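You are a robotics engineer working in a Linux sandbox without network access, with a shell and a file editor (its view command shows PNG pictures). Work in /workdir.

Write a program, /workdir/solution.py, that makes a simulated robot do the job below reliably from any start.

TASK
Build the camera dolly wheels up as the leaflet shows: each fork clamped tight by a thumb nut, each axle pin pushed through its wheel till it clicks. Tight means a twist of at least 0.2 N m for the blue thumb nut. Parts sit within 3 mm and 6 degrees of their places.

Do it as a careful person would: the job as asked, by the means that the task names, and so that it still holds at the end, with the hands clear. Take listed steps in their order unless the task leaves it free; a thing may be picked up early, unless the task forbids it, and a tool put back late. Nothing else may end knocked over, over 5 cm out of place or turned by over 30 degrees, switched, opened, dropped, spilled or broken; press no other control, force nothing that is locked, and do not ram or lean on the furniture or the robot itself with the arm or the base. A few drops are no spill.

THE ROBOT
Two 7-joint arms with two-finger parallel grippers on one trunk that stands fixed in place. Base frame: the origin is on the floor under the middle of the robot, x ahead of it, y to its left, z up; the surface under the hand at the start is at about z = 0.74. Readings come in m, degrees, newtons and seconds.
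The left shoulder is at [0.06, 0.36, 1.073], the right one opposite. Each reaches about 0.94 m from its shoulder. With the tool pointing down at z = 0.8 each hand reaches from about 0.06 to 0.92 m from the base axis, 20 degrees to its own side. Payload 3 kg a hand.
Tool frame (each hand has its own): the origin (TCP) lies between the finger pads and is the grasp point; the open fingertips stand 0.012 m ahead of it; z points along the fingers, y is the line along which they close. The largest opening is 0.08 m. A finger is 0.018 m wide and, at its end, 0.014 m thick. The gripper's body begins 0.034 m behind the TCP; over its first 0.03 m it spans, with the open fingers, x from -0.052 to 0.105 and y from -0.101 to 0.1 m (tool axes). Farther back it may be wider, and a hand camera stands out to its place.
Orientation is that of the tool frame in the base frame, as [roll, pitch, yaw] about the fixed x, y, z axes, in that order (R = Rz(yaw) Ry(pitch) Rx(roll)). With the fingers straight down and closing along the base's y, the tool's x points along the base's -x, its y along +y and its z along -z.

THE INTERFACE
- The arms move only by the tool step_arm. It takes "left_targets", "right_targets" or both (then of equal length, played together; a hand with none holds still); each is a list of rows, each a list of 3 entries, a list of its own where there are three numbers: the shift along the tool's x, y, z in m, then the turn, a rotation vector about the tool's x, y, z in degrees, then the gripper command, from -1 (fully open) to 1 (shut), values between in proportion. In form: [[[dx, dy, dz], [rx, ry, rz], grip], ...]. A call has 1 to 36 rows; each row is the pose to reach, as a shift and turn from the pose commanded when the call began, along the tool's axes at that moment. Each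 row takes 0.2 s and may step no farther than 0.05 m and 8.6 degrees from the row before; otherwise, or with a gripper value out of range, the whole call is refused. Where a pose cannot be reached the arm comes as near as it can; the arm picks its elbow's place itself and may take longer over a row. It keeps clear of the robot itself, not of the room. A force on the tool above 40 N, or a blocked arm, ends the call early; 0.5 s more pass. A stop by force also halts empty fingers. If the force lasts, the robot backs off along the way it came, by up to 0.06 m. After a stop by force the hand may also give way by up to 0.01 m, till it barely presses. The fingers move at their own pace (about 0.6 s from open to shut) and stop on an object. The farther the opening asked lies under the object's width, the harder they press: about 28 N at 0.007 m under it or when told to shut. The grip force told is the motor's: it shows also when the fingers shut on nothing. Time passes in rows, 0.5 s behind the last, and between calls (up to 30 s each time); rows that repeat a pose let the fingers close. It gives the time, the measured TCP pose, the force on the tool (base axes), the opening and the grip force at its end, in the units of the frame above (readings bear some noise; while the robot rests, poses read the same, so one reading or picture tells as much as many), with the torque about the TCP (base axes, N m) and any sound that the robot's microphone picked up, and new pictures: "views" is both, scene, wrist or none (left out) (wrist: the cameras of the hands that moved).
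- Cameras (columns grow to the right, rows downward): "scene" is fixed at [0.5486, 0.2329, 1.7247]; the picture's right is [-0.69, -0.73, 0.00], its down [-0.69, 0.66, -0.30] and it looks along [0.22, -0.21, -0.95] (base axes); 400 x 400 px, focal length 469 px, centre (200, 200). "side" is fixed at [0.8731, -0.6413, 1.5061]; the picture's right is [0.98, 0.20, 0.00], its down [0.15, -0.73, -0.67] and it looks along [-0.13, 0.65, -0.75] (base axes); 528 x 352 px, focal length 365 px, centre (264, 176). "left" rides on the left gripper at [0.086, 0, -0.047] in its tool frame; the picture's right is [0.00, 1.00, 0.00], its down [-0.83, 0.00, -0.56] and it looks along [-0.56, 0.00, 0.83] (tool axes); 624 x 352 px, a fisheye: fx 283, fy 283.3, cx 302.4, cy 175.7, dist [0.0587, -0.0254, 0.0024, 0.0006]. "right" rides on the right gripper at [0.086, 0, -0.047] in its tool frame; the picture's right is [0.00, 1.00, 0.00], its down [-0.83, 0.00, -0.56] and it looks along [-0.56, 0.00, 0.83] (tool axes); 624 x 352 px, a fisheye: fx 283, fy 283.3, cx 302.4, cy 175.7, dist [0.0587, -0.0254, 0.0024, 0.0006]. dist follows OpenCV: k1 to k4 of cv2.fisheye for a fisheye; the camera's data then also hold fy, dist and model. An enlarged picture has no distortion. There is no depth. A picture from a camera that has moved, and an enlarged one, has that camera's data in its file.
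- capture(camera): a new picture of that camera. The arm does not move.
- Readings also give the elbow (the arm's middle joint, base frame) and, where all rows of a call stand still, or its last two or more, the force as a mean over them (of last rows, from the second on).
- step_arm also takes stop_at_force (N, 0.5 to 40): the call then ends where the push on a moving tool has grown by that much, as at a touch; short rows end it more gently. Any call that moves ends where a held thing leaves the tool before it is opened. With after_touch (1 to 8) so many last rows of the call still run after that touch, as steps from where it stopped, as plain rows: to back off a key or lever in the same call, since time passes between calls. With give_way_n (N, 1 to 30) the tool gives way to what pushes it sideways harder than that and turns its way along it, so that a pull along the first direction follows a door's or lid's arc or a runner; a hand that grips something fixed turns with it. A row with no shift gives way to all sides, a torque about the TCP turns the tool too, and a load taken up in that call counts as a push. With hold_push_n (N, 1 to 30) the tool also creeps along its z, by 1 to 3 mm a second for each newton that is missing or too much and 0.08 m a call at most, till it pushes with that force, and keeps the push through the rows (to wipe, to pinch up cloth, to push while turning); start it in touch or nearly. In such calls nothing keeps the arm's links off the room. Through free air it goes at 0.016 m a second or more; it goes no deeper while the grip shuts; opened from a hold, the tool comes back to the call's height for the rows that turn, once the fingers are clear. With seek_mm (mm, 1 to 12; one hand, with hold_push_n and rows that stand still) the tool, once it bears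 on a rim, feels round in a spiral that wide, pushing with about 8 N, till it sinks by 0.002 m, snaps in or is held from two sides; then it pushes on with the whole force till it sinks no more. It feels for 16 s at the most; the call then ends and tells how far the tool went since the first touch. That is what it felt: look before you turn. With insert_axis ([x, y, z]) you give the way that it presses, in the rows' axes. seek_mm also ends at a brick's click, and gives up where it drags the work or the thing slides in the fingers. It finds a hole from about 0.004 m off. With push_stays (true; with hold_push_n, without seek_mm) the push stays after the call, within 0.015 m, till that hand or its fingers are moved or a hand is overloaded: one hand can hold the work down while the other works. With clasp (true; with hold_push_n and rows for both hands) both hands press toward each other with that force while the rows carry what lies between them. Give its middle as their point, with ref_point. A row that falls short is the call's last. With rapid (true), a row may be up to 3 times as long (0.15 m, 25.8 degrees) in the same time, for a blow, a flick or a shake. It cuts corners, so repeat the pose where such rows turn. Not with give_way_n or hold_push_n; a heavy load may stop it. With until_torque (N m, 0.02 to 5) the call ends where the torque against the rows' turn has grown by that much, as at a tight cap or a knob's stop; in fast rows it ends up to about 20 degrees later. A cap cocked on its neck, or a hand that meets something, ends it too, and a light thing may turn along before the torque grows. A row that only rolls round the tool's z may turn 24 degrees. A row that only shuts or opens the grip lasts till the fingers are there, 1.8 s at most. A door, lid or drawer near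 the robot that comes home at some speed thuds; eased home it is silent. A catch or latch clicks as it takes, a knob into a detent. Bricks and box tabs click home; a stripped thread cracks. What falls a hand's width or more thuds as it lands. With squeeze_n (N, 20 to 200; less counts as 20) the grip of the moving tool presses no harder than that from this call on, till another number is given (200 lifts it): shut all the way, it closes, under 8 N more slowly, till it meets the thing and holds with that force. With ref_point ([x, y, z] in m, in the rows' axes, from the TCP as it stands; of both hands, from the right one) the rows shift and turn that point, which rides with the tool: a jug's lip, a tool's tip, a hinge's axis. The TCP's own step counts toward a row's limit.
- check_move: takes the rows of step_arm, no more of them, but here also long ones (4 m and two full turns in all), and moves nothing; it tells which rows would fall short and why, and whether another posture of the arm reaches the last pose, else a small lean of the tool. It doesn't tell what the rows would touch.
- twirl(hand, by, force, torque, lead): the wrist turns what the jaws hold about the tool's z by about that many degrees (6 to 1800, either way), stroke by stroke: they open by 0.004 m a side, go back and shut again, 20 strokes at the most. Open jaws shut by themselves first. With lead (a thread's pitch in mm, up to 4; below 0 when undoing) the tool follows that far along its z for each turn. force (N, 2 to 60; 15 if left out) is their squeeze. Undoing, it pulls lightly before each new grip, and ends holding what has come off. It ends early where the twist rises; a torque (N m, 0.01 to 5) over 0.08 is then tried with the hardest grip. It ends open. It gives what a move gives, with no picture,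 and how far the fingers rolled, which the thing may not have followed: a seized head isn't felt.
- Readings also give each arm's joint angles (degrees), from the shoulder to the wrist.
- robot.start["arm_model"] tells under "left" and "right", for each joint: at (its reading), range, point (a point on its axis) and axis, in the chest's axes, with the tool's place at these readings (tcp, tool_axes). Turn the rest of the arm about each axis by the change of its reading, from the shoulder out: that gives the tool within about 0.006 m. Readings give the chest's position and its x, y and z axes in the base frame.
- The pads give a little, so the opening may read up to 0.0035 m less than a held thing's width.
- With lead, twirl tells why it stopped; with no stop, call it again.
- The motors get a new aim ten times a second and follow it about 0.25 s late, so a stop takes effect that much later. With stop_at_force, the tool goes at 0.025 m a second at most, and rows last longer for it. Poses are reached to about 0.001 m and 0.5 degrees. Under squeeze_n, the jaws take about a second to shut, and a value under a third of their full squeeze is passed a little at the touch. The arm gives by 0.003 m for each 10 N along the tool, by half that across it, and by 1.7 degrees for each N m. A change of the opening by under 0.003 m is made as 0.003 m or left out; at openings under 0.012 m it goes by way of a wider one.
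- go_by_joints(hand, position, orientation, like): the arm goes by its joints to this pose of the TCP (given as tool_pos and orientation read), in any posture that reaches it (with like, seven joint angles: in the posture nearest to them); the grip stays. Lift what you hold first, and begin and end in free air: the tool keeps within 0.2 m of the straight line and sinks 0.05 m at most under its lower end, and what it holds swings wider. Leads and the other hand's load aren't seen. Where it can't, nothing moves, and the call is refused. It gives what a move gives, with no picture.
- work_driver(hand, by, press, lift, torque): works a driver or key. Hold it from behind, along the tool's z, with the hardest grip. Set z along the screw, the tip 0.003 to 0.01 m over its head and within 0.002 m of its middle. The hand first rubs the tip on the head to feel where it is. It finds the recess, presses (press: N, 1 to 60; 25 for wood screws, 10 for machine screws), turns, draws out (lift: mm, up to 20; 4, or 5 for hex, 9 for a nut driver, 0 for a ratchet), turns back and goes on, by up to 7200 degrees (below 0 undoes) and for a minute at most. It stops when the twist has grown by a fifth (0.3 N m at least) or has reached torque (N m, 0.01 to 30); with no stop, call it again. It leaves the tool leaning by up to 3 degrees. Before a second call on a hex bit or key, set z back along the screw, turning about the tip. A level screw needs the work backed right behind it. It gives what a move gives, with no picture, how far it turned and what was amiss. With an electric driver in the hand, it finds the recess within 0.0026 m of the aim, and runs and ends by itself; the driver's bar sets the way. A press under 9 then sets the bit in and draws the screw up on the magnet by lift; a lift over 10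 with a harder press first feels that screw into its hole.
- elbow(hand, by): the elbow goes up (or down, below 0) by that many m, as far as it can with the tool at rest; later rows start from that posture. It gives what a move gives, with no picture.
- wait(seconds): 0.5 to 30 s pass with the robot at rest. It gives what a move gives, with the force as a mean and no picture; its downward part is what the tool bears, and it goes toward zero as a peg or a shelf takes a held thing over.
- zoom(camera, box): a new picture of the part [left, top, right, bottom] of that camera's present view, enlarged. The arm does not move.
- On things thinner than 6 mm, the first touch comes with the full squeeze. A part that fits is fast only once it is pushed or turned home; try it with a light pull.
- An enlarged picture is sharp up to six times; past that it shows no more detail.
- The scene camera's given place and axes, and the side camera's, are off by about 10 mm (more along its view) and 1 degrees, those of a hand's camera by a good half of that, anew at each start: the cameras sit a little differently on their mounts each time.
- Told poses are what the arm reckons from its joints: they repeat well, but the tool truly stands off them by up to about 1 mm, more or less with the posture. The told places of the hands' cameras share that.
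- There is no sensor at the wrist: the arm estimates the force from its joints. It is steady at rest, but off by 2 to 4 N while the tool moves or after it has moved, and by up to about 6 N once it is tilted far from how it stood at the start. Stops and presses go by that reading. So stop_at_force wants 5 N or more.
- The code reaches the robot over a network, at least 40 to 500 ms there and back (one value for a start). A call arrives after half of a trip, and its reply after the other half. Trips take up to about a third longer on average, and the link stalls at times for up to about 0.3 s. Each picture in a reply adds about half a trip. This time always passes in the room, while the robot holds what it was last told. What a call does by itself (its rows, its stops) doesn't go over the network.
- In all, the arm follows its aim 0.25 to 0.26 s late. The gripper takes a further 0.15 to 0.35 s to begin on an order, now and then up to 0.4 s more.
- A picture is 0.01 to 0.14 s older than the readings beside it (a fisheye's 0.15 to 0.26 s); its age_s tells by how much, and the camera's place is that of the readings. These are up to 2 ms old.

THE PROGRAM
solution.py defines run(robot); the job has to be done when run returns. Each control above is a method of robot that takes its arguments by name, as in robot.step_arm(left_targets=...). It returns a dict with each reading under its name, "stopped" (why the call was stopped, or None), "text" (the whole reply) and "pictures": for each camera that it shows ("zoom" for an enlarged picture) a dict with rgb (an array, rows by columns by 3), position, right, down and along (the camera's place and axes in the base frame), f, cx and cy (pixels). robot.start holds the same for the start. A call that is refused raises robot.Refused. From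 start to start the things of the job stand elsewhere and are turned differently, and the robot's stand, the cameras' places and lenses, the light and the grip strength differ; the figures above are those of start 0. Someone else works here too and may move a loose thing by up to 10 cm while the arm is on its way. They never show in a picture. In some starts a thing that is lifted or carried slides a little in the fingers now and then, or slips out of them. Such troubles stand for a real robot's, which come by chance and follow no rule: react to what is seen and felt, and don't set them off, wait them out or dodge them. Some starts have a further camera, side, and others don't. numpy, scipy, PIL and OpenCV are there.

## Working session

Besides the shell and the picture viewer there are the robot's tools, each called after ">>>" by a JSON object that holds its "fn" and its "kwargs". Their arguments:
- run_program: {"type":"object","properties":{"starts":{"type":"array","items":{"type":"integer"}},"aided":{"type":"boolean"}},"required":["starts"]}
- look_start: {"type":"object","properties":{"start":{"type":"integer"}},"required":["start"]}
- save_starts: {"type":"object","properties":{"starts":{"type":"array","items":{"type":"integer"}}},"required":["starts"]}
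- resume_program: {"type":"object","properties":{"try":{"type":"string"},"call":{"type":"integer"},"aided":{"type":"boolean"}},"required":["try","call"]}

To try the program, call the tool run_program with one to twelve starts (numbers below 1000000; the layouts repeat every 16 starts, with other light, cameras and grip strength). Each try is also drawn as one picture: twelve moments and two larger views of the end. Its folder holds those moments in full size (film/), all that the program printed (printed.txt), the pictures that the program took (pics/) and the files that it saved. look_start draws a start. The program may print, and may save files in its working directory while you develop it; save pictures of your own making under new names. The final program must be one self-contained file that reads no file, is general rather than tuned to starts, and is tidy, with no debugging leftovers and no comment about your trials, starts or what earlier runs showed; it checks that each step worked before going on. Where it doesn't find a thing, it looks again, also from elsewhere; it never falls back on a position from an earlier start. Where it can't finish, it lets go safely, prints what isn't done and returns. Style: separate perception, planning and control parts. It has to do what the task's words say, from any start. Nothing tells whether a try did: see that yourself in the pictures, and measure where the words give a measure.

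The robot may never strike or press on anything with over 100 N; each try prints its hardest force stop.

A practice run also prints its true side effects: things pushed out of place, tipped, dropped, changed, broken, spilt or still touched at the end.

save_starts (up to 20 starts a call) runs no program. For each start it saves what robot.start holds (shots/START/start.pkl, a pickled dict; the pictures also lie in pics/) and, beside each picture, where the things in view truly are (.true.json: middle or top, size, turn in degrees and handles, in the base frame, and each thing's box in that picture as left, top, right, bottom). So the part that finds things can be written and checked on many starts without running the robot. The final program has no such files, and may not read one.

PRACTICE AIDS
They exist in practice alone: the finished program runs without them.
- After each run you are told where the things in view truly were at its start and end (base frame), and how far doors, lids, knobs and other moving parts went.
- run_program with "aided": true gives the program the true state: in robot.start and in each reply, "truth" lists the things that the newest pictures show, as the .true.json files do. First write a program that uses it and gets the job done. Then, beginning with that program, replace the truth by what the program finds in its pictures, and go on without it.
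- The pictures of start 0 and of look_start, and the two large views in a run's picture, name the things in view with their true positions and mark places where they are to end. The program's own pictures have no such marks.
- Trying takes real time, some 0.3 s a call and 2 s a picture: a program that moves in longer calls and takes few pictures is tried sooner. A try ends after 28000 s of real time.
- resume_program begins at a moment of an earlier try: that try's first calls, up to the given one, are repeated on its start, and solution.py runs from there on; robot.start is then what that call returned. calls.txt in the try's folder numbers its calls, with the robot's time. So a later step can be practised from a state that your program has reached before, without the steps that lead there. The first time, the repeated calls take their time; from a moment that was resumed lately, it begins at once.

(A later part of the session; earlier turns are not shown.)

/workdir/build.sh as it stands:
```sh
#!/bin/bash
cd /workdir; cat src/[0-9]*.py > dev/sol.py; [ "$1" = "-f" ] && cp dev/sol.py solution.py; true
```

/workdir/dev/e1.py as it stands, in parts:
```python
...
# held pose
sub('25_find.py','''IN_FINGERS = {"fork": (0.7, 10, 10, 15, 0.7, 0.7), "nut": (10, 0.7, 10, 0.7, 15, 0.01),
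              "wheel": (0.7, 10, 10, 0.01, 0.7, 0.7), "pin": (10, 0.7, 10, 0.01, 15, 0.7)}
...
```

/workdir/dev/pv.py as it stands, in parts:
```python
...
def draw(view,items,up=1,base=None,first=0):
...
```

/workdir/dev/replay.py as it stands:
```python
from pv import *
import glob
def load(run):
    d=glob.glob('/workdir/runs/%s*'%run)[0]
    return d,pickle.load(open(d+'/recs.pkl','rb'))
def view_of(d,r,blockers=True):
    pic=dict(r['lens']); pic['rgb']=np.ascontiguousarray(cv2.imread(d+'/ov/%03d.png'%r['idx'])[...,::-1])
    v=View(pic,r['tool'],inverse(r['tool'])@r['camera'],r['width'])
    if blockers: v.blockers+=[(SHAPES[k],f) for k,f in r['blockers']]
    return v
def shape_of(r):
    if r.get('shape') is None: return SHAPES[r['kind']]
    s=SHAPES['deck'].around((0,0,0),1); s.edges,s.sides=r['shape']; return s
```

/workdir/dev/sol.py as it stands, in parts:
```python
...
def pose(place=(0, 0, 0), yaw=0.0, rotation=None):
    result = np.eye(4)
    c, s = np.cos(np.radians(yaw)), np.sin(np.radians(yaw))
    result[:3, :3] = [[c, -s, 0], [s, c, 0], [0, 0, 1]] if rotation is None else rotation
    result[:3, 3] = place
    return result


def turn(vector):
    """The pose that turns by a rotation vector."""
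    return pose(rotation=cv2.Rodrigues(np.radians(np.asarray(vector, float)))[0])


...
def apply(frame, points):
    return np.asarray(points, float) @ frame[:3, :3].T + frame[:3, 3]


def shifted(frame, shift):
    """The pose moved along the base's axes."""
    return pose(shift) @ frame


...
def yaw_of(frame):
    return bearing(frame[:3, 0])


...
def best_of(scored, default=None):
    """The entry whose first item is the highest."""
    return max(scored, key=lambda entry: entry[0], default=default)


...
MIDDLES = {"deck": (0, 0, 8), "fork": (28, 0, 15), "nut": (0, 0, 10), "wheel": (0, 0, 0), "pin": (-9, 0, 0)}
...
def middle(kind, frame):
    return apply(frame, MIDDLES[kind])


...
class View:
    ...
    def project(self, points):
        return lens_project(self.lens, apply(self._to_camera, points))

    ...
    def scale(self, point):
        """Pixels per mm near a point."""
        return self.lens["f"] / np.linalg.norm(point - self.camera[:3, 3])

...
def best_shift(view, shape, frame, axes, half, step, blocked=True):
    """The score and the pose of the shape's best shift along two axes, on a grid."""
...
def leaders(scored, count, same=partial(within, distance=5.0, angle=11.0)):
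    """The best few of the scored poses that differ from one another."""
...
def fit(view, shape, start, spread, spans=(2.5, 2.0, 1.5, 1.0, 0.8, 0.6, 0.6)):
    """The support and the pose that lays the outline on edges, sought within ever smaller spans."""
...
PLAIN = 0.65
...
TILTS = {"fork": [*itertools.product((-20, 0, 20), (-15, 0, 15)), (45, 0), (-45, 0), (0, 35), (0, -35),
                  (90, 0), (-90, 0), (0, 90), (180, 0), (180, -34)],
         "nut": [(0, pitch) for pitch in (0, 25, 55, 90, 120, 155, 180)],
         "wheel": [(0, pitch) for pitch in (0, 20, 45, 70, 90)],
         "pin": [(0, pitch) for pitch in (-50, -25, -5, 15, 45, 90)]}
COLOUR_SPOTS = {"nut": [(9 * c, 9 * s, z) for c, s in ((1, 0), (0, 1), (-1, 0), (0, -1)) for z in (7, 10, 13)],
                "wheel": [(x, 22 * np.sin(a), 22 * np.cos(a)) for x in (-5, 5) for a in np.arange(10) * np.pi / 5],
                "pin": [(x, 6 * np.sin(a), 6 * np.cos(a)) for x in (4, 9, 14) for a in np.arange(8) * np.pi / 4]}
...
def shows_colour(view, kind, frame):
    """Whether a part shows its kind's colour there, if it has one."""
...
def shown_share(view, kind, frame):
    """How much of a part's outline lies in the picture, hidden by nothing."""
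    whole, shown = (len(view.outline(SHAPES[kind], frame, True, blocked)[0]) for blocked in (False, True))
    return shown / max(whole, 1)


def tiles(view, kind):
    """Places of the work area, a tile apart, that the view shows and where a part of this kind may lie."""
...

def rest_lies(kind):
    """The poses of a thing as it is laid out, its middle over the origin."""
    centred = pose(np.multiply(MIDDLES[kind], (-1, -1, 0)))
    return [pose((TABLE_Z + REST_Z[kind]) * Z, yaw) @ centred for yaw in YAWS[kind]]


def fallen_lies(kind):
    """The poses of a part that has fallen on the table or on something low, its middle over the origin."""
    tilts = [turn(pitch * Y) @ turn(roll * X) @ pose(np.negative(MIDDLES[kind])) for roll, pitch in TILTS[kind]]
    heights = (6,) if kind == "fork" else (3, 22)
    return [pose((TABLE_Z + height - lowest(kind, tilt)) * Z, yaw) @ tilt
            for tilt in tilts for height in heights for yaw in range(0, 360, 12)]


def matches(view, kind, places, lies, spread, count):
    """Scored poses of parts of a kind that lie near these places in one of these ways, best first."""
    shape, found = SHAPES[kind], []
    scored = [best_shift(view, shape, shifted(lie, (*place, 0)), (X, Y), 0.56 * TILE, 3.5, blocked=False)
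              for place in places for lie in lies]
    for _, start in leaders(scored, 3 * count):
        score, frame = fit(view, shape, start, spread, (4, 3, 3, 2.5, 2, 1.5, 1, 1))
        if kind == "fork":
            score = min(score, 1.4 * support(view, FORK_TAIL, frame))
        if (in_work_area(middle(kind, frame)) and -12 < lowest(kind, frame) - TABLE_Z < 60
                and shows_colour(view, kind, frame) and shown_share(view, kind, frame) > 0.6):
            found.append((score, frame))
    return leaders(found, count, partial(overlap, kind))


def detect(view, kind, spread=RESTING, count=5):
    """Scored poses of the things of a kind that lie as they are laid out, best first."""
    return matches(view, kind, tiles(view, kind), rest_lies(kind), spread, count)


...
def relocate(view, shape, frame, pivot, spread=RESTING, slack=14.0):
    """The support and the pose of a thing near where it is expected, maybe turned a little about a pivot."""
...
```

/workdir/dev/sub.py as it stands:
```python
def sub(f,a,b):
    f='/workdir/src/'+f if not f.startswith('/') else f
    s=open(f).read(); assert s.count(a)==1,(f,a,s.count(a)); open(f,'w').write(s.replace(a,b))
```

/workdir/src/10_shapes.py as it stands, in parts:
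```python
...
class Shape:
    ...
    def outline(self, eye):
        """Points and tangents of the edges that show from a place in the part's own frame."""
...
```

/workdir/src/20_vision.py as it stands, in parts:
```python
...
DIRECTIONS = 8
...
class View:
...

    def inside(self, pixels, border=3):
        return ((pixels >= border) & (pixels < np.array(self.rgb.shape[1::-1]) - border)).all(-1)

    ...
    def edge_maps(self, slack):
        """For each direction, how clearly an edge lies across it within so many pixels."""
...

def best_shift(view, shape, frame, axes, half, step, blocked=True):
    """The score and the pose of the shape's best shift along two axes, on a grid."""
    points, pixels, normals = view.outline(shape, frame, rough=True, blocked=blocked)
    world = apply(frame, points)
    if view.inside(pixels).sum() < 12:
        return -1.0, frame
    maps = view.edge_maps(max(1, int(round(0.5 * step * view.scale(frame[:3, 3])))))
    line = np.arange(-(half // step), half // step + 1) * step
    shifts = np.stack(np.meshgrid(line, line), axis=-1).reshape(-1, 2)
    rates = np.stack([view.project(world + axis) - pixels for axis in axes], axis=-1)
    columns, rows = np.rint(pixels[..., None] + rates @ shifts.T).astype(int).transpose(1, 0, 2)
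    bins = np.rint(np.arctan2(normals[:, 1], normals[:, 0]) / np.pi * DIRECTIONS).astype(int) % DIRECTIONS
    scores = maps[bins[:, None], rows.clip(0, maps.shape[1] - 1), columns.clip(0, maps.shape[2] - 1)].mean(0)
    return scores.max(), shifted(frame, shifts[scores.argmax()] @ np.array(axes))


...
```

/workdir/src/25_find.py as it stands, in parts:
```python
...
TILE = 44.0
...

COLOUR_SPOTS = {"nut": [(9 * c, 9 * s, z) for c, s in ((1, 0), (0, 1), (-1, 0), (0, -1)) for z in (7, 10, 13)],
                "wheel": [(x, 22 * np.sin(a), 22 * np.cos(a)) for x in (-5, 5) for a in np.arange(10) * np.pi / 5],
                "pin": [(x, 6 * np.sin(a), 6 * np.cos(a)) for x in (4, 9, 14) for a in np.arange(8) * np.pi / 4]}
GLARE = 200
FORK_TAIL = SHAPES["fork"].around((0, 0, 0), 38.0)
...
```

```bash
cd /workdir; cat src/10_shapes.py | sed -n 1,256p
```

```text
# ----------------------------------------------------------------------------------------------
# Part shapes
# ----------------------------------------------------------------------------------------------

TABLE_Z = 740.0
DECK_HALF = (124.9, 89.7)
DECK_TOP = 8.0
STUD_AT = (50.0, 60.0)
STUD_RADIUS = 4.0
STUD_HEIGHT = 13.0
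THREAD_PITCH = 1.25
DOWEL_X = 27.0
WALLS = (40.0, 45.0, 65.0, 70.0)
SLOT_X = 55.0
FORK_TOP = 40.5
AXLE_Z = 32.0
NUT_SEAT_Z = 5.1
WHEEL_RADIUS = 25.1
PIN_HEAD = 18.0
PIN_SHAFT = 36.0


class Shape:
    """A rigid part as a camera sees it: edges, the sides of turned bodies and the solids that hide them.

    A row of edges holds a point, its tangent, the normals of the two faces and whether the edge is sharp.
    A row of sides holds a point of the axis, the axis, the radius there and the slope of the profile.
    """

    def __init__(self, spacing):
        self.spacing = spacing
        self.edges = np.zeros((0, 13))
        self.sides = np.zeros((0, 9))
        self.boxes = []
        self.rods = []
        self._sketches = {}

    @property
    def points(self):
        return self.edges[:, :3]

    def _add(self, points, tangents, face_a, face_b, sharp):
        columns = np.broadcast_arrays(points, tangents, face_a, face_b)
        flags = np.full((len(points), 1), float(sharp))
        self.edges = np.vstack([self.edges, np.hstack([*columns, flags])])

    def _shares(self, length):
        count = max(1, int(round(length / self.spacing)))
        return (np.arange(count)[:, None] + 0.5) / count

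    def edge(self, start, end, face_a, face_b):
        """A straight edge between two faces, given by their normals."""
        start, span = np.array(start, float), np.subtract(end, start)
        points = start + span * self._shares(np.linalg.norm(span))
        self._add(points, unit(span), face_a, face_b, True)

    def turned(self, origin, axis, profile, count, sharp=(), sides=True):
        """A body of revolution with a profile of (height, radius), its inside on the axis's side.

        The rings listed as sharp are edges wherever they show; the others only on the skyline.
        """
        origin, profile = np.array(origin, float), np.array(profile, float)
        first = unit(np.cross(axis, Y))
        angles = 2 * np.pi * (np.arange(count)[:, None] + 0.5) / count
        radial = np.cos(angles) * first + np.sin(angles) * np.cross(axis, first)
        slopes = unit(np.diff(profile, axis=0))
        faces = [along * radial - outward * axis for along, outward in slopes]
        for k in range(1, len(profile) - 1):
            points = origin + profile[k, 0] * axis + profile[k, 1] * radial
            self._add(points, np.cross(axis, radial), faces[k - 1], faces[k], k in sharp)
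        for low, high, slope in zip(profile[:-1], profile[1:], slopes):
            if sides and high[0] - low[0] > 1.5:
                for height, radius in low + (high - low) * self._shares(1.5 * np.linalg.norm(high - low)):
                    self.sides = np.vstack([self.sides, np.r_[origin + height * axis, axis, radius, slope]])

    def ring(self, centre, axis, radius, count):
        """A circle on a flat face."""
        self.turned(centre, axis, [(0, radius + 1), (0, radius), (0, 0)], count, sharp=(1,))

    def around(self, point, radius):
        """What lies of this shape within a radius of a point."""
        piece = copy.copy(self)
        piece.edges, piece.sides = (rows[np.linalg.norm(rows[:, :3] - point, axis=1) < radius]
                                    for rows in (self.edges, self.sides))
        piece._sketches = {}
        return piece

    def outline(self, eye):
        """Points and tangents of the edges that show from a place in the part's own frame."""
        sight = unit(eye - self.points)
        facing = np.stack([(sight * self.edges[:, k:k + 3]).sum(1) for k in (6, 9)])
        shows = (facing.max(0) > 0.05) & ((self.edges[:, 12] > 0) | (facing.min(0) < 0.05))
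        points, tangents = [self.points[shows]], [self.edges[shows, 3:6]]
        centre, axis = self.sides[:, :3], self.sides[:, 3:6]
        radius, along, outward = self.sides[:, 6:].T
        height = ((eye - centre) * axis).sum(1)
        across = eye - centre - height[:, None] * axis
        cosine = (radius + height * outward / along) / (np.linalg.norm(across, axis=1) + 1e-9)
        grazed = np.abs(cosine) < 0.95
        sine = np.sqrt(1 - np.clip(cosine, -1, 1) ** 2)
        for sign in (-1, 1):
            radial = cosine[:, None] * unit(across) + sign * sine[:, None] * np.cross(axis, unit(across))
            points.append((centre + radius[:, None] * radial)[grazed])
            tangents.append((along[:, None] * axis + outward[:, None] * radial)[grazed])
        points, tangents = np.vstack(points), np.vstack(tangents)
        free = ~self.hides(points, eye, -0.6)
        return points[free], tangents[free]

    def sketch(self, eye):
        """A thinned outline from about that place, kept for the next time."""
        pitch = 2.0 ** np.round(np.log2(np.linalg.norm(eye) / 7))
        key = tuple(np.round(eye / pitch) * pitch)
        if key not in self._sketches:
            points, tangents = self.outline(np.array(key))
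            stride = 1 + len(points) // 120
            self._sketches[key] = points[::stride].copy(), tangents[::stride].copy()
        return self._sketches[key]

    def hides(self, points, eye, margin):
        """Which points lie behind the part's solids, these grown by the margin."""
        hidden = np.zeros(len(points), bool)
        rays = eye - points + 1e-9
        for low, high in self.boxes:
            enter, leave = (np.subtract(low, margin) - points) / rays, (np.add(high, margin) - points) / rays
            near, far = np.minimum(enter, leave).max(1), np.maximum(enter, leave).min(1)
            hidden |= (far > np.maximum(near, 0)) & (near < 1)
        for origin, axis, low, high, radius in self.rods:
            height, rise = (points - origin) @ axis, rays @ axis + 1e-9
            enter, leave = (low - margin - height) / rise, (high + margin - height) / rise
            near, far = np.maximum(np.minimum(enter, leave), 0), np.minimum(np.maximum(enter, leave), 1)
            offset, drift = points - origin - np.outer(height, axis), rays - np.outer(rise, axis)
            closest = np.clip(-(offset * drift).sum(1) / (drift * drift).sum(1), near, far)
            hidden |= (far > near) & (np.linalg.norm(offset + closest[:, None] * drift, axis=1) < radius + margin)
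        return hidden


def deck_shape():
    """Origin under the middle, x along the long side."""
    shape, (long, short) = Shape(6.0), DECK_HALF
    for sign, (z, face) in itertools.product((-1, 1), ((DECK_TOP - 0.7, Z), (0.3, -Z))):
        shape.edge((13 - long, sign * short, z), (long - 13, sign * short, z), face, sign * Y)
        shape.edge((sign * long, 13 - short, z), (sign * long, short - 13, z), face, sign * X)
    for radius in (8.4, 4.35):
        shape.ring((0, 0, DECK_TOP + 0.3), Z, radius, 20)
    shape.spacing = 2.5
    stud = [(0, 0), (0, STUD_RADIUS), (STUD_HEIGHT - 1, STUD_RADIUS), (STUD_HEIGHT, STUD_RADIUS - 1), (STUD_HEIGHT, 0)]
    dowel = [(0, 0), (0, 3), (2.7, 3), (4, 1.85), (4, 0)]
    for end, side in itertools.product((-1, 1), repeat=2):
        foot = np.array([end * STUD_AT[0], side * STUD_AT[1], DECK_TOP])
        shape.turned(foot, Z, stud, 14, sharp=(3,))
        shape.rods.append((foot, Z, 0, STUD_HEIGHT - 0.5, STUD_RADIUS))
        shape.turned(foot + end * DOWEL_X * X, Z, dowel, 10, sharp=(2, 3), sides=False)
    return shape


def fork_shape():
    """Origin under the stud's hole, x toward the walls."""
    shape, tail, plate_half, wall_half = Shape(3.0), -14.0, 19.0, 18.0
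    for z, hole_z, end, face in ((4.0, 3.4, WALLS[0], Z), (0.25, 0.25, WALLS[-1], -Z)):
        shape.edge((tail, -plate_half, z), (tail, plate_half, z), face, -X)
        for sign in (-1, 1):
            shape.edge((tail, sign * plate_half, z), (end, sign * plate_half, z), face, sign * Y)
        shape.ring((0, 0, hole_z), face, 4.15, 14)
        shape.ring((DOWEL_X, 0, hole_z), face, 3.2, 12)
    shape.edge((WALLS[-1], -plate_half, 0.25), (WALLS[-1], plate_half, 0.25), -Z, X)
    shape.boxes.append(((tail, -plate_half, 0), (WALLS[-1], plate_half, 3.4)))
    for x, face in zip(WALLS, (-X, X, -X, X)):
        shape.edge((x, -wall_half, FORK_TOP), (x, wall_half, FORK_TOP), Z, face)
        shape.ring((x, 0, AXLE_Z), face, 4.5, 12)
        for sign in (-1, 1):
            shape.edge((x, sign * wall_half, 15), (x, sign * wall_half, FORK_TOP), sign * Y, face)
    for inner, outer in (WALLS[:2], WALLS[2:]):
        shape.boxes.append(((inner, -wall_half, 0), (outer, wall_half, FORK_TOP)))
        for sign in (-1, 1):
            shape.edge((inner, sign * wall_half, FORK_TOP), (outer, sign * wall_half, FORK_TOP), Z, sign * Y)
    shape.boxes.append(((WALLS[1], -wall_half, 0), (WALLS[2], wall_half, 8)))
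    return shape


def hole_shape():
    """The rim of the axle's hole in a fork's outer wall, in the fork's frame."""
    shape = Shape(1.0)
    shape.ring((WALLS[-1], 0, AXLE_Z), X, 4.5, 90)
    return shape


def nut_shape():
    """Origin under the middle of its boss, z up."""
    shape = Shape(3.0)
    shape.turned((0, 0, 0), Z, [(0, 0), (0, 8.4), (5, 8.4)], 24, sharp=(1,))
    shape.turned((0, 0, 0), Z, [(5, 0), (5, 12.7), (16, 12.7), (16, 0)], 32, sharp=(1, 2))
    for z, face in ((0, -Z), (16, Z)):
        shape.ring((0, 0, z), face, 4.2, 24)
    shape.rods += [(np.zeros(3), Z, 5, 16, 12.7), (np.zeros(3), Z, 0, 5, 8.4)]
    return shape


def wheel_shape():
    """Origin in the middle, x along the axle."""
    shape, flank = Shape(3.0), [(7.0, 24.55), (9.0, 22.4), (9.0, 0.0)]
    shape.turned((0, 0, 0), X, [(-x, radius) for x, radius in flank[::-1]] + [(0, WHEEL_RADIUS)] + flank, 48)
    for sign, (x, radius, count) in itertools.product((-1, 1), ((8.5, 16.0, 24), (9.0, 9.5, 16), (9.0, 5.0, 12))):
        shape.ring((sign * x, 0, 0), sign * X, radius, count)
    shape.rods.append((np.zeros(3), X, -8.3, 8.3, 23.3))
    return shape


def pin_shape():
    """Origin where the shaft leaves the head, x toward the head."""
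    shape = Shape(2.5)
    head = [(0, 0), (0, 6.8), (1.1, 7.9), (PIN_HEAD - 1.1, 7.9), (PIN_HEAD, 6.8), (PIN_HEAD, 0)]
    shape.turned((0, 0, 0), X, head, 24, sharp=(1, 3))
    shape.turned((0, 0, 0), X, [(-PIN_SHAFT, 0), (-PIN_SHAFT, 1), (5.5 - PIN_SHAFT, 3), (0, 3)], 8)
    shape.rods.append((np.zeros(3), X, 0, PIN_HEAD, 7.9))
    return shape


def gripper_shape(opening):
    """The fingers and the gripper's body, in the tool frame."""
    shape = Shape(1.0)
    sections = ((0, 14.5, -6, 12), (3, 21, -14, -6), (5, 27, -34, -14))
    for sign, (near, far, top, bottom) in itertools.product((-1, 1), sections):
        low, high = sorted(sign * (opening / 2 + y) for y in (near, far))
        shape.boxes.append(((-9, low, top), (9, high, bottom)))
    shape.boxes.append(((-22, -100, -90), (22, 100, -34)))
    return shape


def joined(parts):
    """One shape made of several, each at a pose that is turned by a half turn at most."""
    whole = Shape(1.0)
    for shape, frame in parts:
        edges, sides, spin = shape.edges.copy(), shape.sides.copy(), frame[:3, :3].T
        for rows, vectors in ((edges, 4), (sides, 2)):
            rows[:, :3 * vectors] = rows[:, :3 * vectors] @ np.kron(np.eye(vectors), spin)
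            rows[:, :3] += frame[:3, 3]
        whole.edges, whole.sides = np.vstack([whole.edges, edges]), np.vstack([whole.sides, sides])
        whole.boxes += [np.sort(apply(frame, box), axis=0) for box in shape.boxes]
        whole.rods += [(apply(frame, origin), axis @ spin, *sizes) for origin, axis, *sizes in shape.rods]
    return whole


SHAPES = {"deck": deck_shape(), "fork": fork_shape(), "nut": nut_shape(), "wheel": wheel_shape(), "pin": pin_shape(),
          "hole": hole_shape()}
MIDDLES = {"deck": (0, 0, 8), "fork": (28, 0, 15), "nut": (0, 0, 10), "wheel": (0, 0, 0), "pin": (-9, 0, 0)}
RADII = {"deck": 150.0, "fork": 48.0, "nut": 15.0, "wheel": 27.0, "pin": 28.0}


def middle(kind, frame):
    return apply(frame, MIDDLES[kind])


def lowest(kind, frame):
    return apply(frame, SHAPES[kind].points)[:, 2].min()
```

```bash
cd /workdir/dev; cat > t_miss.py <<'E'
from replay import *
for run,idx,kind,true in (('040_start65',8,'pin',[(842,-322,-88),(800,-323,-87)]),('040_start65',8,'nut',[(733,-283,0)]),('040_start74',1,'nut',[(715,230,0)])):
    d,recs=load(run); r=[r for r in recs if r['idx']==idx][-1]; v=view_of(d,r,False)
    print(run,kind,'tiles',len(tiles(v,kind)),[ (round(s,2),middle(kind,f)) for s,f in detect(v,kind)])
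    for x,y,yaw in true:
        f=pose((x,y,TABLE_Z+REST_Z[kind]),yaw)@pose(np.multiply(MIDDLES[kind],(-1,-1,0)))
        s,g=relocate(v,SHAPES[kind],f,middle(kind,f))
        px=v.project(apply(g,COLOUR_SPOTS[kind])).astype(int)
        print('  ',round(s,2),middle(kind,g),'col',shows_colour(v,kind,g),'share',shown_share(v,kind,g),v.rgb[px[:,1],px[:,0]][:6].tolist(), v.rgb.shape, v.scale(f[:3,3]))
    c=v.project(np.array([true[0][0],true[0][1],750.])).astype(int)
    im=draw(v,[(SHAPES[kind],g)],up=4); m=cv2.resize(v.colours[kind].astype(np.uint8)*255,None,fx=4,fy=4,interpolation=0)
    sl=(slice(max(0,4*c[1]-280),4*c[1]+280),slice(max(0,4*c[0]-280),4*c[0]+280))
    cv2.imwrite('/workdir/dev/miss_%s_%s.png'%(run[-2:],kind),np.hstack([im[sl][...,::-1],np.dstack([m[sl]]*3)]))
E
python3 t_miss.py; cd ..; python3 - <<'E'
import cv2,numpy as np
ims=[cv2.resize(cv2.imread('/workdir/dev/miss_%s.png'%n),(1000,500)) for n in('65_pin','65_nut','74_nut')]
cv2.imwrite('/workdir/m1.png',np.vstack(ims))
E
```

```text
040_start65 pin tiles 3 []
   0.68 [ 841.04 -321.18  755.5 ] col True share 1.0 [[227, 72, 70], [210, 63, 56], [219, 66, 60], [253, 163, 157], [221, 88, 80], [176, 56, 41]] (624, 624, 3) 1.3380788046415781
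   0.64 [ 799.99 -322.67  755.5 ] col True share 1.0 [[235, 73, 70], [198, 60, 54], [214, 63, 58], [247, 121, 116], [255, 172, 166], [244, 86, 74]] (624, 624, 3) 1.4257137818899095
040_start65 nut tiles 6 [(0.6, array([ 701.45, -387.24,  750.01])), (0.36, array([ 729.68, -283.29,  750.  ]))]
   0.7 [ 732.84 -282.35  750.01] col True share 1.0 [[71, 131, 217], [72, 134, 219], [69, 129, 215], [58, 107, 185], [56, 104, 182], [55, 104, 181]] (624, 624, 3) 1.471456219734472
040_start74 nut tiles 4 [(0.87, array([795.92, 316.96, 750.  ])), (0.37, array([714.96, 230.01, 750.  ]))]
   0.71 [716.95 229.46 750.  ] col True share 1.0 [[104, 172, 240], [102, 172, 238], [102, 172, 238], [104, 173, 241], [105, 174, 242], [104, 173, 241]] (624, 624, 3) 1.4623964418207287
```

View /workdir/m1.png

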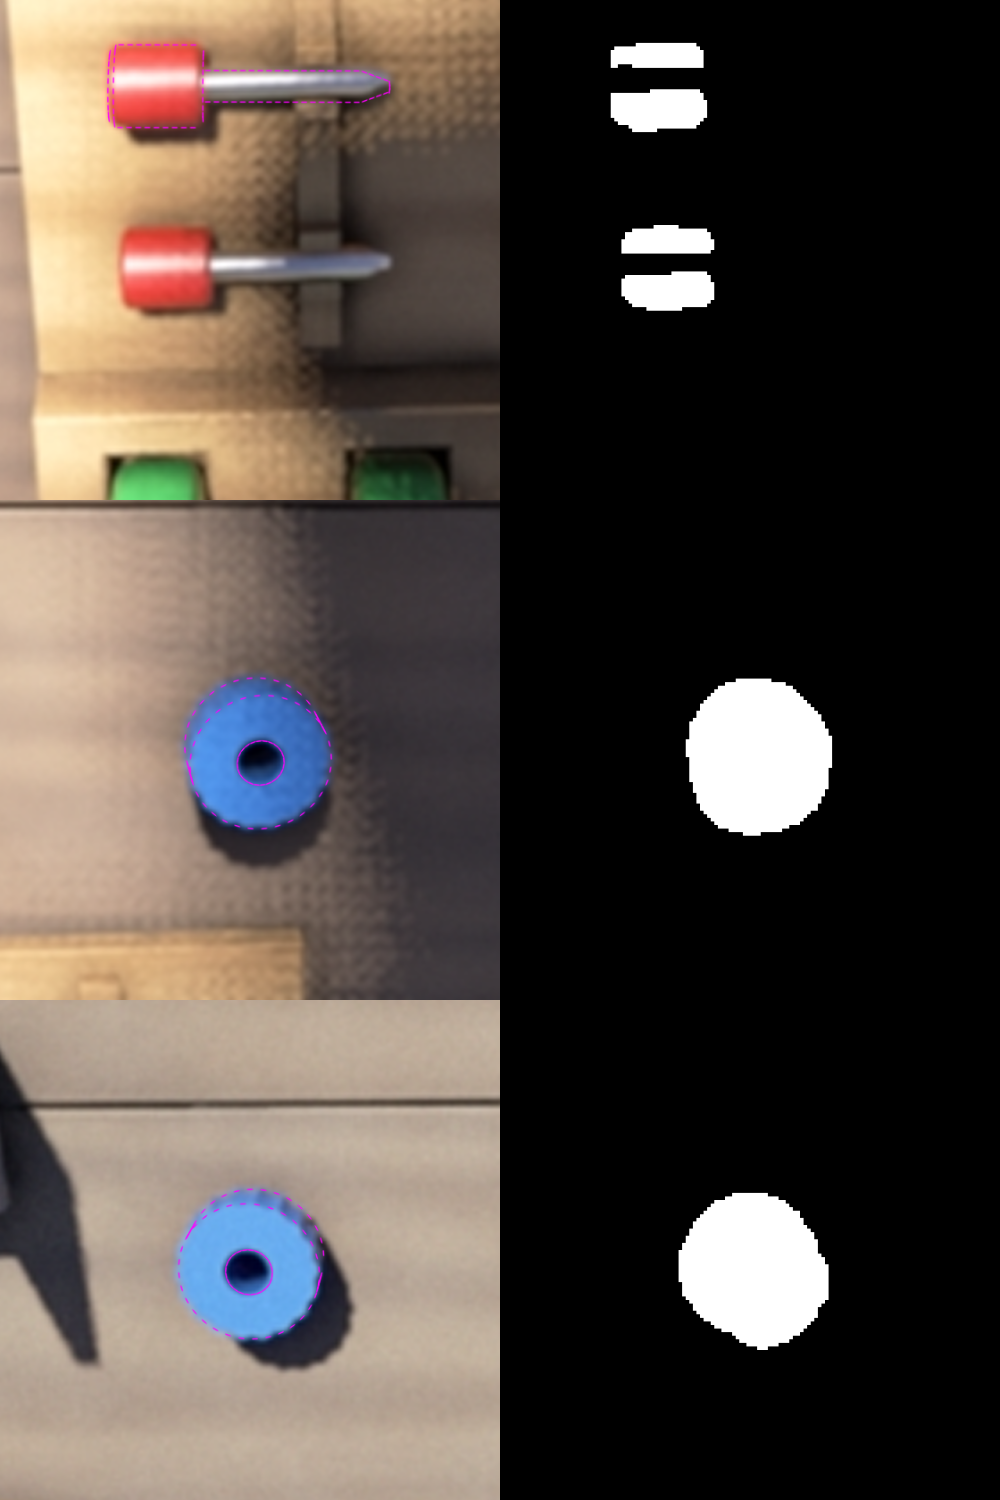

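```bash
cd /workdir/dev; cp sol.py sol_040.py; python3 - <<'E'
from sub import sub
sub('25_find.py','''def rest_lies(kind):
    """The poses of a thing as it is laid out, its middle over the origin."""
    centred = pose(np.multiply(MIDDLES[kind], (-1, -1, 0)))
''','''def focus(kind):
    """The point by which a thing is sought: the middle of what is coloured, else of all of it."""
    return np.mean(COLOUR_SPOTS.get(kind, [MIDDLES[kind]]), axis=0)


def rest_lies(kind):
    """The poses of a thing as it is laid out, its focus over the origin."""
    centred = pose(focus(kind) * (-1, -1, 0))
''')
sub('25_find.py','''on something low, its middle over the origin."""
    tilts = [turn(pitch * Y) @ turn(roll * X) @ pose(np.negative(MIDDLES[kind])) for roll, pitch in TILTS[kind]]''','''on something low, its focus over the origin."""
    tilts = [turn(pitch * Y) @ turn(roll * X) @ pose(-focus(kind)) for roll, pitch in TILTS[kind]]''')
sub('25_find.py','''        score, frame = fit(view, shape, start, spread, (4, 3, 3, 2.5, 2, 1.5, 1, 1))
        if kind == "fork":
''','''        score, frame = fit(view, shape, start, spread, (4, 3, 3, 2.5, 2, 1.5, 1, 1))
        if kind in COLOUR_SPOTS and score < PLAIN:
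            start = best_shift(view, shape, frame, (X, Y), 6.0, 1.2)[1]
            score, frame = best_of([(score, frame), fit(view, shape, start, spread, (1.5, 1.2, 1, 0.8))])
        if kind == "fork":
''')
E
cd ..; ./build.sh; cd dev; cat > t_surv.py <<'E'
from replay import *
import sys,re,time
for run in sys.argv[1:]:
    d,recs=load(run)
    rs=[r for r in recs if r['name']=='detect' and r['kind'] in('nut','pin','wheel') and r['idx']<25]
    for kind in('nut','wheel','pin'):
        old=[];new=[];t=time.time()
        for r in rs:
            if r['kind']==kind:
                old+=r['result']; new+=detect(view_of(d,r,False),kind)
        f=lambda L:' '.join('%.2f'%s for s,_ in leaders(L,6,partial(overlap,kind)))
        print(run,kind,'old',f(old).ljust(30),'new',f(new).ljust(30),'%.1fs'%(time.time()-t),flush=True)
E
(OMP_NUM_THREADS=1 python3 t_surv.py 040_start6{3,4,5,6,7,8} > ../o1.txt &  OMP_NUM_THREADS=1 python3 t_surv.py 040_start69 040_start7{0,1,2,3,4} > ../o2.txt; wait); cat ../o1.txt ../o2.txt
```

```text
040_start63 nut old 0.81 0.68 0.63 0.62            new 0.81 0.68 0.63 0.62            1.7s
040_start63 wheel old 0.80 0.69 0.60 0.52            new 0.80 0.80 0.60 0.53            3.3s
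040_start63 pin old 0.64 0.62 0.62 0.61            new 0.62 0.57 0.54 0.29            3.1s
040_start64 nut old 0.80 0.62 0.53 0.51            new 0.80 0.62 0.53 0.51            1.3s
040_start64 wheel old 0.68 0.65 0.52 0.51 0.18       new 0.69 0.65 0.60 0.51            3.6s
040_start64 pin old 0.69 0.62 0.61 0.50 0.27       new 0.64 0.62 0.62 0.56 0.27       2.1s
040_start65 nut old 0.76 0.67 0.60 0.36            new 0.76 0.68 0.67 0.60            1.4s
040_start65 wheel old 0.89 0.85 0.80 0.64 0.28 0.17  new 0.89 0.85 0.80 0.64 0.28 0.19  3.6s
040_start65 pin old 0.71 0.59 0.16                 new 0.68 0.64 0.61 0.49 0.31       2.7s
040_start66 nut old 0.78 0.72 0.69 0.64            new 0.78 0.72 0.69 0.64            1.2s
040_start66 wheel old 0.82 0.72 0.66 0.60            new 0.82 0.72 0.66 0.66            3.6s
040_start66 pin old 0.62 0.58 0.56 0.46            new 0.67 0.62 0.61 0.61            2.3s
040_start67 nut old 0.67 0.61 0.61 0.58            new 0.67 0.61 0.61 0.58            1.5s
040_start67 wheel old 0.69 0.66 0.64 0.63 0.32       new 0.75 0.69 0.66 0.64            3.5s
040_start67 pin old 0.68 0.65 0.57 0.48            new 0.71 0.67 0.66 0.58            3.1s
040_start68 nut old 0.80 0.78 0.77 0.65            new 0.80 0.78 0.77 0.65            1.4s
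040_start68 wheel old 0.95 0.73 0.72 0.65 0.35 0.29  new 0.95 0.73 0.72 0.65 0.35 0.29  4.8s
040_start68 pin old 0.74 0.68 0.63 0.36 0.32       new 0.74 0.70 0.65 0.65 0.37       3.6s
040_start69 nut old 0.82 0.81 0.55 0.49            new 0.82 0.81 0.55 0.52            1.0s
040_start69 wheel old 0.76 0.76 0.74 0.67            new 0.82 0.76 0.76 0.67            3.8s
040_start69 pin old 0.82 0.65 0.51 0.26            new 0.83 0.66 0.63 0.57 0.28 0.26  3.2s
040_start70 nut old 0.83 0.71 0.63 0.57            new 0.83 0.71 0.63 0.57            1.1s
040_start70 wheel old 0.71 0.67 0.63 0.58            new 0.71 0.69 0.68 0.63            3.6s
040_start70 pin old 0.72 0.67 0.58 0.48 0.25       new 0.72 0.66 0.61 0.42            2.1s
040_start71 nut old 0.94 0.92 0.81 0.76 0.39 0.20  new 0.94 0.92 0.81 0.76 0.39       2.0s
040_start71 wheel old 0.76 0.69 0.58 0.48 0.37       new 0.76 0.74 0.58 0.54 0.37       3.7s
040_start71 pin old 0.82 0.80 0.76 0.68            new 0.82 0.80 0.76 0.65 0.37       4.0s
040_start72 nut old 0.71 0.62 0.61 0.58            new 0.71 0.62 0.61 0.58            2.4s
040_start72 wheel old 0.66 0.61 0.59 0.58            new 0.66 0.62 0.61 0.59            6.2s
040_start72 pin old 0.62 0.53 0.53 0.41            new 0.69 0.69 0.65 0.59            5.0s
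040_start73 nut old 0.86 0.86 0.82 0.70            new 0.86 0.86 0.82 0.70            1.9s
040_start73 wheel old 0.85 0.72 0.66 0.54 0.32       new 0.85 0.72 0.66 0.54 0.48       5.0s
040_start73 pin old 0.78 0.77 0.76 0.67 0.29       new 0.77 0.77 0.75 0.71 0.27       5.7s
040_start74 nut old 0.87 0.69 0.62 0.37 0.24 0.19  new 0.87 0.70 0.68 0.62 0.24 0.19  2.2s
040_start74 wheel old 0.80 0.73 0.69 0.63 0.38 0.15  new 0.80 0.78 0.73 0.64 0.38       3.8s
040_start74 pin old 0.77 0.67 0.63 0.62 0.48 0.39  new 0.78 0.68 0.66 0.59 0.49 0.39  3.3s
```

```bash
cd /workdir/dev; cat > t_miss2.py <<'E'
from replay import *
for run in('040_start63','040_start70'):
    d,recs=load(run)
    for r in recs:
        if r['name']=='detect' and r['kind']=='pin' and r['result']:
            v=view_of(d,r,False); kind='pin'; shape=SHAPES[kind]
            print(run,r['idx'],'old',[(round(s,2),middle(kind,f),round(yaw_of(f))) for s,f in r['result']]); print('   new',[(round(s,2),middle(kind,f),round(yaw_of(f))) for s,f in detect(v,kind)])
            scored = [best_shift(v, shape, shifted(lie, (*place, 0)), (X, Y), 0.56 * TILE, 3.5, blocked=False) for place in tiles(v,kind) for lie in rest_lies(kind)]
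            print(tiles(v,kind))
            for s,f in leaders(scored,15): print('      %.2f'%s,middle(kind,f),round(yaw_of(f)),shows_colour(v,kind,f))
E
python3 t_miss2.py
```

```text
040_start63 1 old [(0.64, array([791.45, 248.76, 755.49]), 106), (0.62, array([832.02, 258.93, 755.49]), 104)]
   new [(0.57, array([793.94, 249.44, 755.5 ]), 97), (0.54, array([832.63, 259.43, 755.49]), 106)]
[[748. 264.]
 [792. 264.]
 [836. 264.]]
      0.64 [794.06 250.38 755.5 ] 108 True
      0.63 [793.88 249.6  755.5 ] 96 True
      0.59 [834.56 260.88 755.5 ] 108 True
      0.58 [834.38 260.1  755.5 ] 96 True
      0.51 [794.   251.91 755.5 ] 120 True
      0.51 [790.12 249.6  755.5 ] 84 True
      0.48 [834.5  262.41 755.5 ] 120 True
      0.47 [834.12 260.1  755.5 ] 84 True
      0.46 [848.38 278.4  755.5 ] -96 False
      0.46 [834.12 260.9  755.5 ] -84 False
      0.44 [781.5  265.91 755.5 ] 120 False
      0.44 [778.06 267.88 755.5 ] 108 False
      0.43 [779.62 264.4  755.5 ] -84 False
      0.43 [786.88 264.4  755.5 ] -96 False
      0.42 [793.5  269.09 755.5 ] -60 False
040_start63 8 old [(0.62, array([ 757.51, -303.89,  755.5 ]), -70), (0.61, array([ 797.12, -289.62,  755.5 ]), -71)]
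   new [(0.62, array([ 757.51, -303.89,  755.5 ]), -70), (0.29, array([ 806.5 , -289.58,  755.5 ]), -93)]
[[ 748. -352.]
 [ 748. -308.]
 [ 792. -308.]
 [ 836. -308.]]
      0.63 [ 756.44 -304.88  755.5 ] -72 True
      0.63 [ 761.94 -304.88  755.5 ] -72 True
      0.54 [ 760.   -302.91  755.5 ] -60 True
      0.53 [ 804.12 -307.6   755.5 ] -84 False
      0.52 [ 760.12 -304.1   755.5 ] -84 True
      0.51 [ 766.94 -320.88  755.5 ] -72 False
      0.51 [ 805.94 -304.88  755.5 ] -72 False
      0.48 [ 763.62 -320.1   755.5 ] -84 False
      0.47 [ 763.5  -318.91  755.5 ] -60 False
      0.47 [ 760.38 -323.6   755.5 ] -96 False
      0.46 [ 806.   -306.41  755.5 ] -60 False
      0.46 [ 873.44 -279.68  755.5 ] -156 False
      0.45 [ 807.88 -290.1   755.5 ] -96 True
      0.45 [ 760.56 -304.12  755.5 ] 108 False
      0.45 [ 756.88 -304.9   755.5 ] 96 False
040_start70 1 old [(0.58, array([751.73, 243.29, 755.5 ]), 103), (0.48, array([795.16, 250.75, 755.49]), 98), (0.25, array([768.53, 271.18, 755.5 ]), -158)]
   new [(0.61, array([793.19, 251.85, 755.5 ]), 105), (0.42, array([753.76, 246.9 , 755.5 ]), 97)]
[[748. 264.]
 [792. 264.]]
      0.61 [753.56 243.38 755.5 ] 108 True
      0.56 [794.06 253.88 755.5 ] 108 True
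      0.55 [753.38 246.1  755.5 ] 96 True
      0.53 [793.88 253.1  755.5 ] 96 True
      0.49 [756.62 263.6  755.5 ] 84 False
      0.46 [757.   244.91 755.5 ] 120 True
      0.46 [797.12 270.6  755.5 ] 84 False
      0.44 [787.   272.91 755.5 ] 120 False
      0.40 [800.5  255.09 755.5 ] -60 False
      0.40 [760.94 288.82 755.5 ] -156 False
      0.40 [759.94 263.62 755.5 ] -72 False
      0.39 [742.62 257.4  755.5 ] -84 False
      0.39 [783.12 267.9  755.5 ] -84 False
      0.39 [762.5 239.5 755.5] 180 False
      0.38 [746.38 257.4  755.5 ] -96 False
040_start70 8 old [(0.72, array([ 736.51, -310.24,  755.5 ]), -84), (0.67, array([ 778.1 , -304.89,  755.5 ]), -85)]
   new [(0.72, array([ 736.5 , -310.21,  755.5 ]), -84), (0.66, array([ 778.48, -304.79,  755.5 ]), -86)]
[[ 704. -308.]
 [ 748. -352.]
 [ 748. -308.]
 [ 792. -308.]]
      0.62 [ 735.62 -311.1   755.5 ] -84 True
      0.60 [ 738.94 -308.38  755.5 ] -72 True
      0.59 [ 779.62 -304.1   755.5 ] -84 True
      0.56 [ 739.38 -311.1   755.5 ] -96 True
      0.53 [ 779.88 -307.6   755.5 ] -96 True
      0.50 [ 775.94 -304.88  755.5 ] -72 True
      0.47 [ 739.38 -308.4   755.5 ] 96 False
      0.47 [ 735.5  -309.91  755.5 ] -60 True
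      0.47 [ 735.62 -308.4   755.5 ] 84 False
      0.46 [ 739.56 -307.62  755.5 ] 108 False
      0.46 [ 734.   -316.59  755.5 ] 120 False
      0.44 [ 779.62 -304.9   755.5 ] 84 False
      0.44 [ 776.38 -304.9   755.5 ] 96 False
      0.43 [ 734.06 -311.12  755.5 ] 108 False
      0.42 [ 730.38 -311.1   755.5 ] -96 True
```

```bash
cd /workdir/dev; python3 - <<'E'
from sub import sub
sub('20_vision.py','''def best_shift(view, shape, frame, axes, half, step, blocked=True):
    """The score and the pose of the shape's best shift along two axes, on a grid."""
    points, pixels, normals = view.outline(shape, frame, rough=True, blocked=blocked)
    world = apply(frame, points)
    if view.inside(pixels).sum() < 12:
        return -1.0, frame
    maps = view.edge_maps(max(1, int(round(0.5 * step * view.scale(frame[:3, 3])))))
    line = np.arange(-(half // step), half // step + 1) * step
    shifts = np.stack(np.meshgrid(line, line), axis=-1).reshape(-1, 2)
    rates = np.stack([view.project(world + axis) - pixels for axis in axes], axis=-1)
    columns, rows = np.rint(pixels[..., None] + rates @ shifts.T).astype(int).transpose(1, 0, 2)
    bins = np.rint(np.arctan2(normals[:, 1], normals[:, 0]) / np.pi * DIRECTIONS).astype(int) % DIRECTIONS
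    scores = maps[bins[:, None], rows.clip(0, maps.shape[1] - 1), columns.clip(0, maps.shape[2] - 1)].mean(0)
    return scores.max(), shifted(frame, shifts[scores.argmax()] @ np.array(axes))
''','''def best_shift(view, shape, frame, axes, half, step, blocked=True, kind=None):
    """The score and the pose of the shape's best shift along two axes, on a grid; a kind's colour counts too."""
    points, pixels, normals = view.outline(shape, frame, rough=True, blocked=blocked)
    if view.inside(pixels).sum() < 12:
        return -1.0, frame
    maps = view.edge_maps(max(1, int(round(0.5 * step * view.scale(frame[:3, 3])))))
    line = np.arange(-(half // step), half // step + 1) * step
    shifts = np.stack(np.meshgrid(line, line), axis=-1).reshape(-1, 2)
    bins = np.rint(np.arctan2(normals[:, 1], normals[:, 0]) / np.pi * DIRECTIONS).astype(int) % DIRECTIONS
    rows, columns = view.swept(apply(frame, points), axes, shifts)
    scores = maps[bins[:, None], rows, columns].mean(0)
    if kind in COLOUR_SPOTS:
        scores += 0.4 * view.colours[kind][view.swept(apply(frame, COLOUR_SPOTS[kind]), axes, shifts)].mean(0)
    return scores.max(), shifted(frame, shifts[scores.argmax()] @ np.array(axes))
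''')
sub('20_vision.py','''    def inside(self, pixels, border=3):''','''    def swept(self, points, axes, shifts):
        """The rows and columns at which points show after each of these small shifts along two axes."""
        pixels = self.project(points)
        rates = np.stack([self.project(points + axis) - pixels for axis in axes], axis=-1)
        columns, rows = np.rint(pixels[..., None] + rates @ shifts.T).astype(int).transpose(1, 0, 2)
        return rows.clip(0, self.rgb.shape[0] - 1), columns.clip(0, self.rgb.shape[1] - 1)

    def inside(self, pixels, border=3):''')
cs='''COLOUR_SPOTS = {"nut": [(9 * c, 9 * s, z) for c, s in ((1, 0), (0, 1), (-1, 0), (0, -1)) for z in (7, 10, 13)],
                "wheel": [(x, 22 * np.sin(a), 22 * np.cos(a)) for x in (-5, 5) for a in np.arange(10) * np.pi / 5],
                "pin": [(x, 6 * np.sin(a), 6 * np.cos(a)) for x in (4, 9, 14) for a in np.arange(8) * np.pi / 4]}
'''
sub('25_find.py',cs,'')
sub('10_shapes.py','''"wheel": 27.0, "pin": 28.0}
''','''"wheel": 27.0, "pin": 28.0}

# Points that lie within what is coloured of a part.
'''+cs)
sub('25_find.py','0.56 * TILE, 3.5, blocked=False)','0.56 * TILE, 3.5, False, kind)')
sub('25_find.py','''    scored = [best_shift(view, shape, shifted(lie, (*place, 0)), (X, Y), 0.56 * TILE, 3.5, False, kind)
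''','''    scored = [best_shift(view, shape, shifted(lie, (*place, 0)), (X, Y), 0.56 * TILE, 3.5, blocked=False, kind=kind)
''')
E
cd ..; ./build.sh; cd dev
(OMP_NUM_THREADS=1 python3 t_surv.py 040_start6{3,4,5,6,7,8} > ../o1.txt &  OMP_NUM_THREADS=1 python3 t_surv.py 040_start69 040_start7{0,1,2,3,4} > ../o2.txt; wait); cat ../o1.txt ../o2.txt
```

```text
040_start63 nut old 0.81 0.68 0.63 0.62            new 0.81 0.68 0.63 0.62 0.20       1.8s
040_start63 wheel old 0.80 0.69 0.60 0.52            new 0.80 0.65 0.61 0.60            4.6s
040_start63 pin old 0.64 0.62 0.62 0.61            new 0.64 0.63 0.62 0.57 0.46 0.44  4.2s
040_start64 nut old 0.80 0.62 0.53 0.51            new 0.80 0.62 0.53 0.51            1.6s
040_start64 wheel old 0.68 0.65 0.52 0.51 0.18       new 0.69 0.65 0.63 0.51 0.34 0.27  4.3s
040_start64 pin old 0.69 0.62 0.61 0.50 0.27       new 0.69 0.64 0.62 0.62 0.42 0.27  2.8s
040_start65 nut old 0.76 0.67 0.60 0.36            new 0.76 0.68 0.67 0.60            1.6s
040_start65 wheel old 0.89 0.85 0.80 0.64 0.28 0.17  new 0.89 0.85 0.80 0.64 0.29 0.28  4.7s
040_start65 pin old 0.71 0.59 0.16                 new 0.72 0.71 0.68 0.64 0.35 0.32  3.3s
040_start66 nut old 0.78 0.72 0.69 0.64            new 0.78 0.72 0.69 0.64            1.4s
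040_start66 wheel old 0.82 0.72 0.66 0.60            new 0.82 0.72 0.66 0.66 0.20       4.4s
040_start66 pin old 0.62 0.58 0.56 0.46            new 0.67 0.61 0.58 0.55 0.37 0.34  2.5s
040_start67 nut old 0.67 0.61 0.61 0.58            new 0.67 0.61 0.61 0.58 0.11       1.6s
040_start67 wheel old 0.69 0.66 0.64 0.63 0.32       new 0.75 0.69 0.66 0.64 0.16       4.8s
040_start67 pin old 0.68 0.65 0.57 0.48            new 0.71 0.67 0.66 0.58 0.42 0.40  4.0s
040_start68 nut old 0.80 0.78 0.77 0.65            new 0.80 0.78 0.77 0.65            1.8s
040_start68 wheel old 0.95 0.73 0.72 0.65 0.35 0.29  new 0.95 0.73 0.72 0.65 0.35 0.29  6.3s
040_start68 pin old 0.74 0.68 0.63 0.36 0.32       new 0.74 0.70 0.65 0.65 0.44 0.35  6.1s
040_start69 nut old 0.82 0.81 0.55 0.49            new 0.82 0.81 0.55 0.52            1.0s
040_start69 wheel old 0.76 0.76 0.74 0.67            new 0.82 0.75 0.67 0.60            4.0s
040_start69 pin old 0.82 0.65 0.51 0.26            new 0.83 0.66 0.63 0.57 0.45 0.28  4.2s
040_start70 nut old 0.83 0.71 0.63 0.57            new 0.83 0.71 0.63 0.57            1.3s
040_start70 wheel old 0.71 0.67 0.63 0.58            new 0.69 0.68 0.68 0.62            4.0s
040_start70 pin old 0.72 0.67 0.58 0.48 0.25       new 0.72 0.66 0.61 0.53 0.40 0.37  2.4s
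040_start71 nut old 0.94 0.92 0.81 0.76 0.39 0.20  new 0.94 0.92 0.81 0.76 0.39 0.32  2.4s
040_start71 wheel old 0.76 0.69 0.58 0.48 0.37       new 0.77 0.74 0.68 0.58 0.37       4.9s
040_start71 pin old 0.82 0.80 0.76 0.68            new 0.82 0.80 0.76 0.53 0.43 0.42  4.7s
040_start72 nut old 0.71 0.62 0.61 0.58            new 0.71 0.62 0.61 0.58            2.3s
040_start72 wheel old 0.66 0.61 0.59 0.58            new 0.61 0.59 0.58 0.55            7.8s
040_start72 pin old 0.62 0.53 0.53 0.41            new 0.69 0.69 0.65 0.62 0.42 0.41  6.0s
040_start73 nut old 0.86 0.86 0.82 0.70            new 0.86 0.86 0.82 0.70            2.6s
040_start73 wheel old 0.85 0.72 0.66 0.54 0.32       new 0.85 0.72 0.66 0.54 0.41       7.0s
040_start73 pin old 0.78 0.77 0.76 0.67 0.29       new 0.77 0.76 0.75 0.71 0.48 0.44  9.0s
040_start74 nut old 0.87 0.69 0.62 0.37 0.24 0.19  new 0.87 0.70 0.67 0.62 0.24 0.19  2.9s
040_start74 wheel old 0.80 0.73 0.69 0.63 0.38 0.15  new 0.80 0.78 0.73 0.62            4.5s
040_start74 pin old 0.77 0.67 0.63 0.62 0.48 0.39  new 0.77 0.68 0.66 0.59 0.49 0.41  3.7s
```

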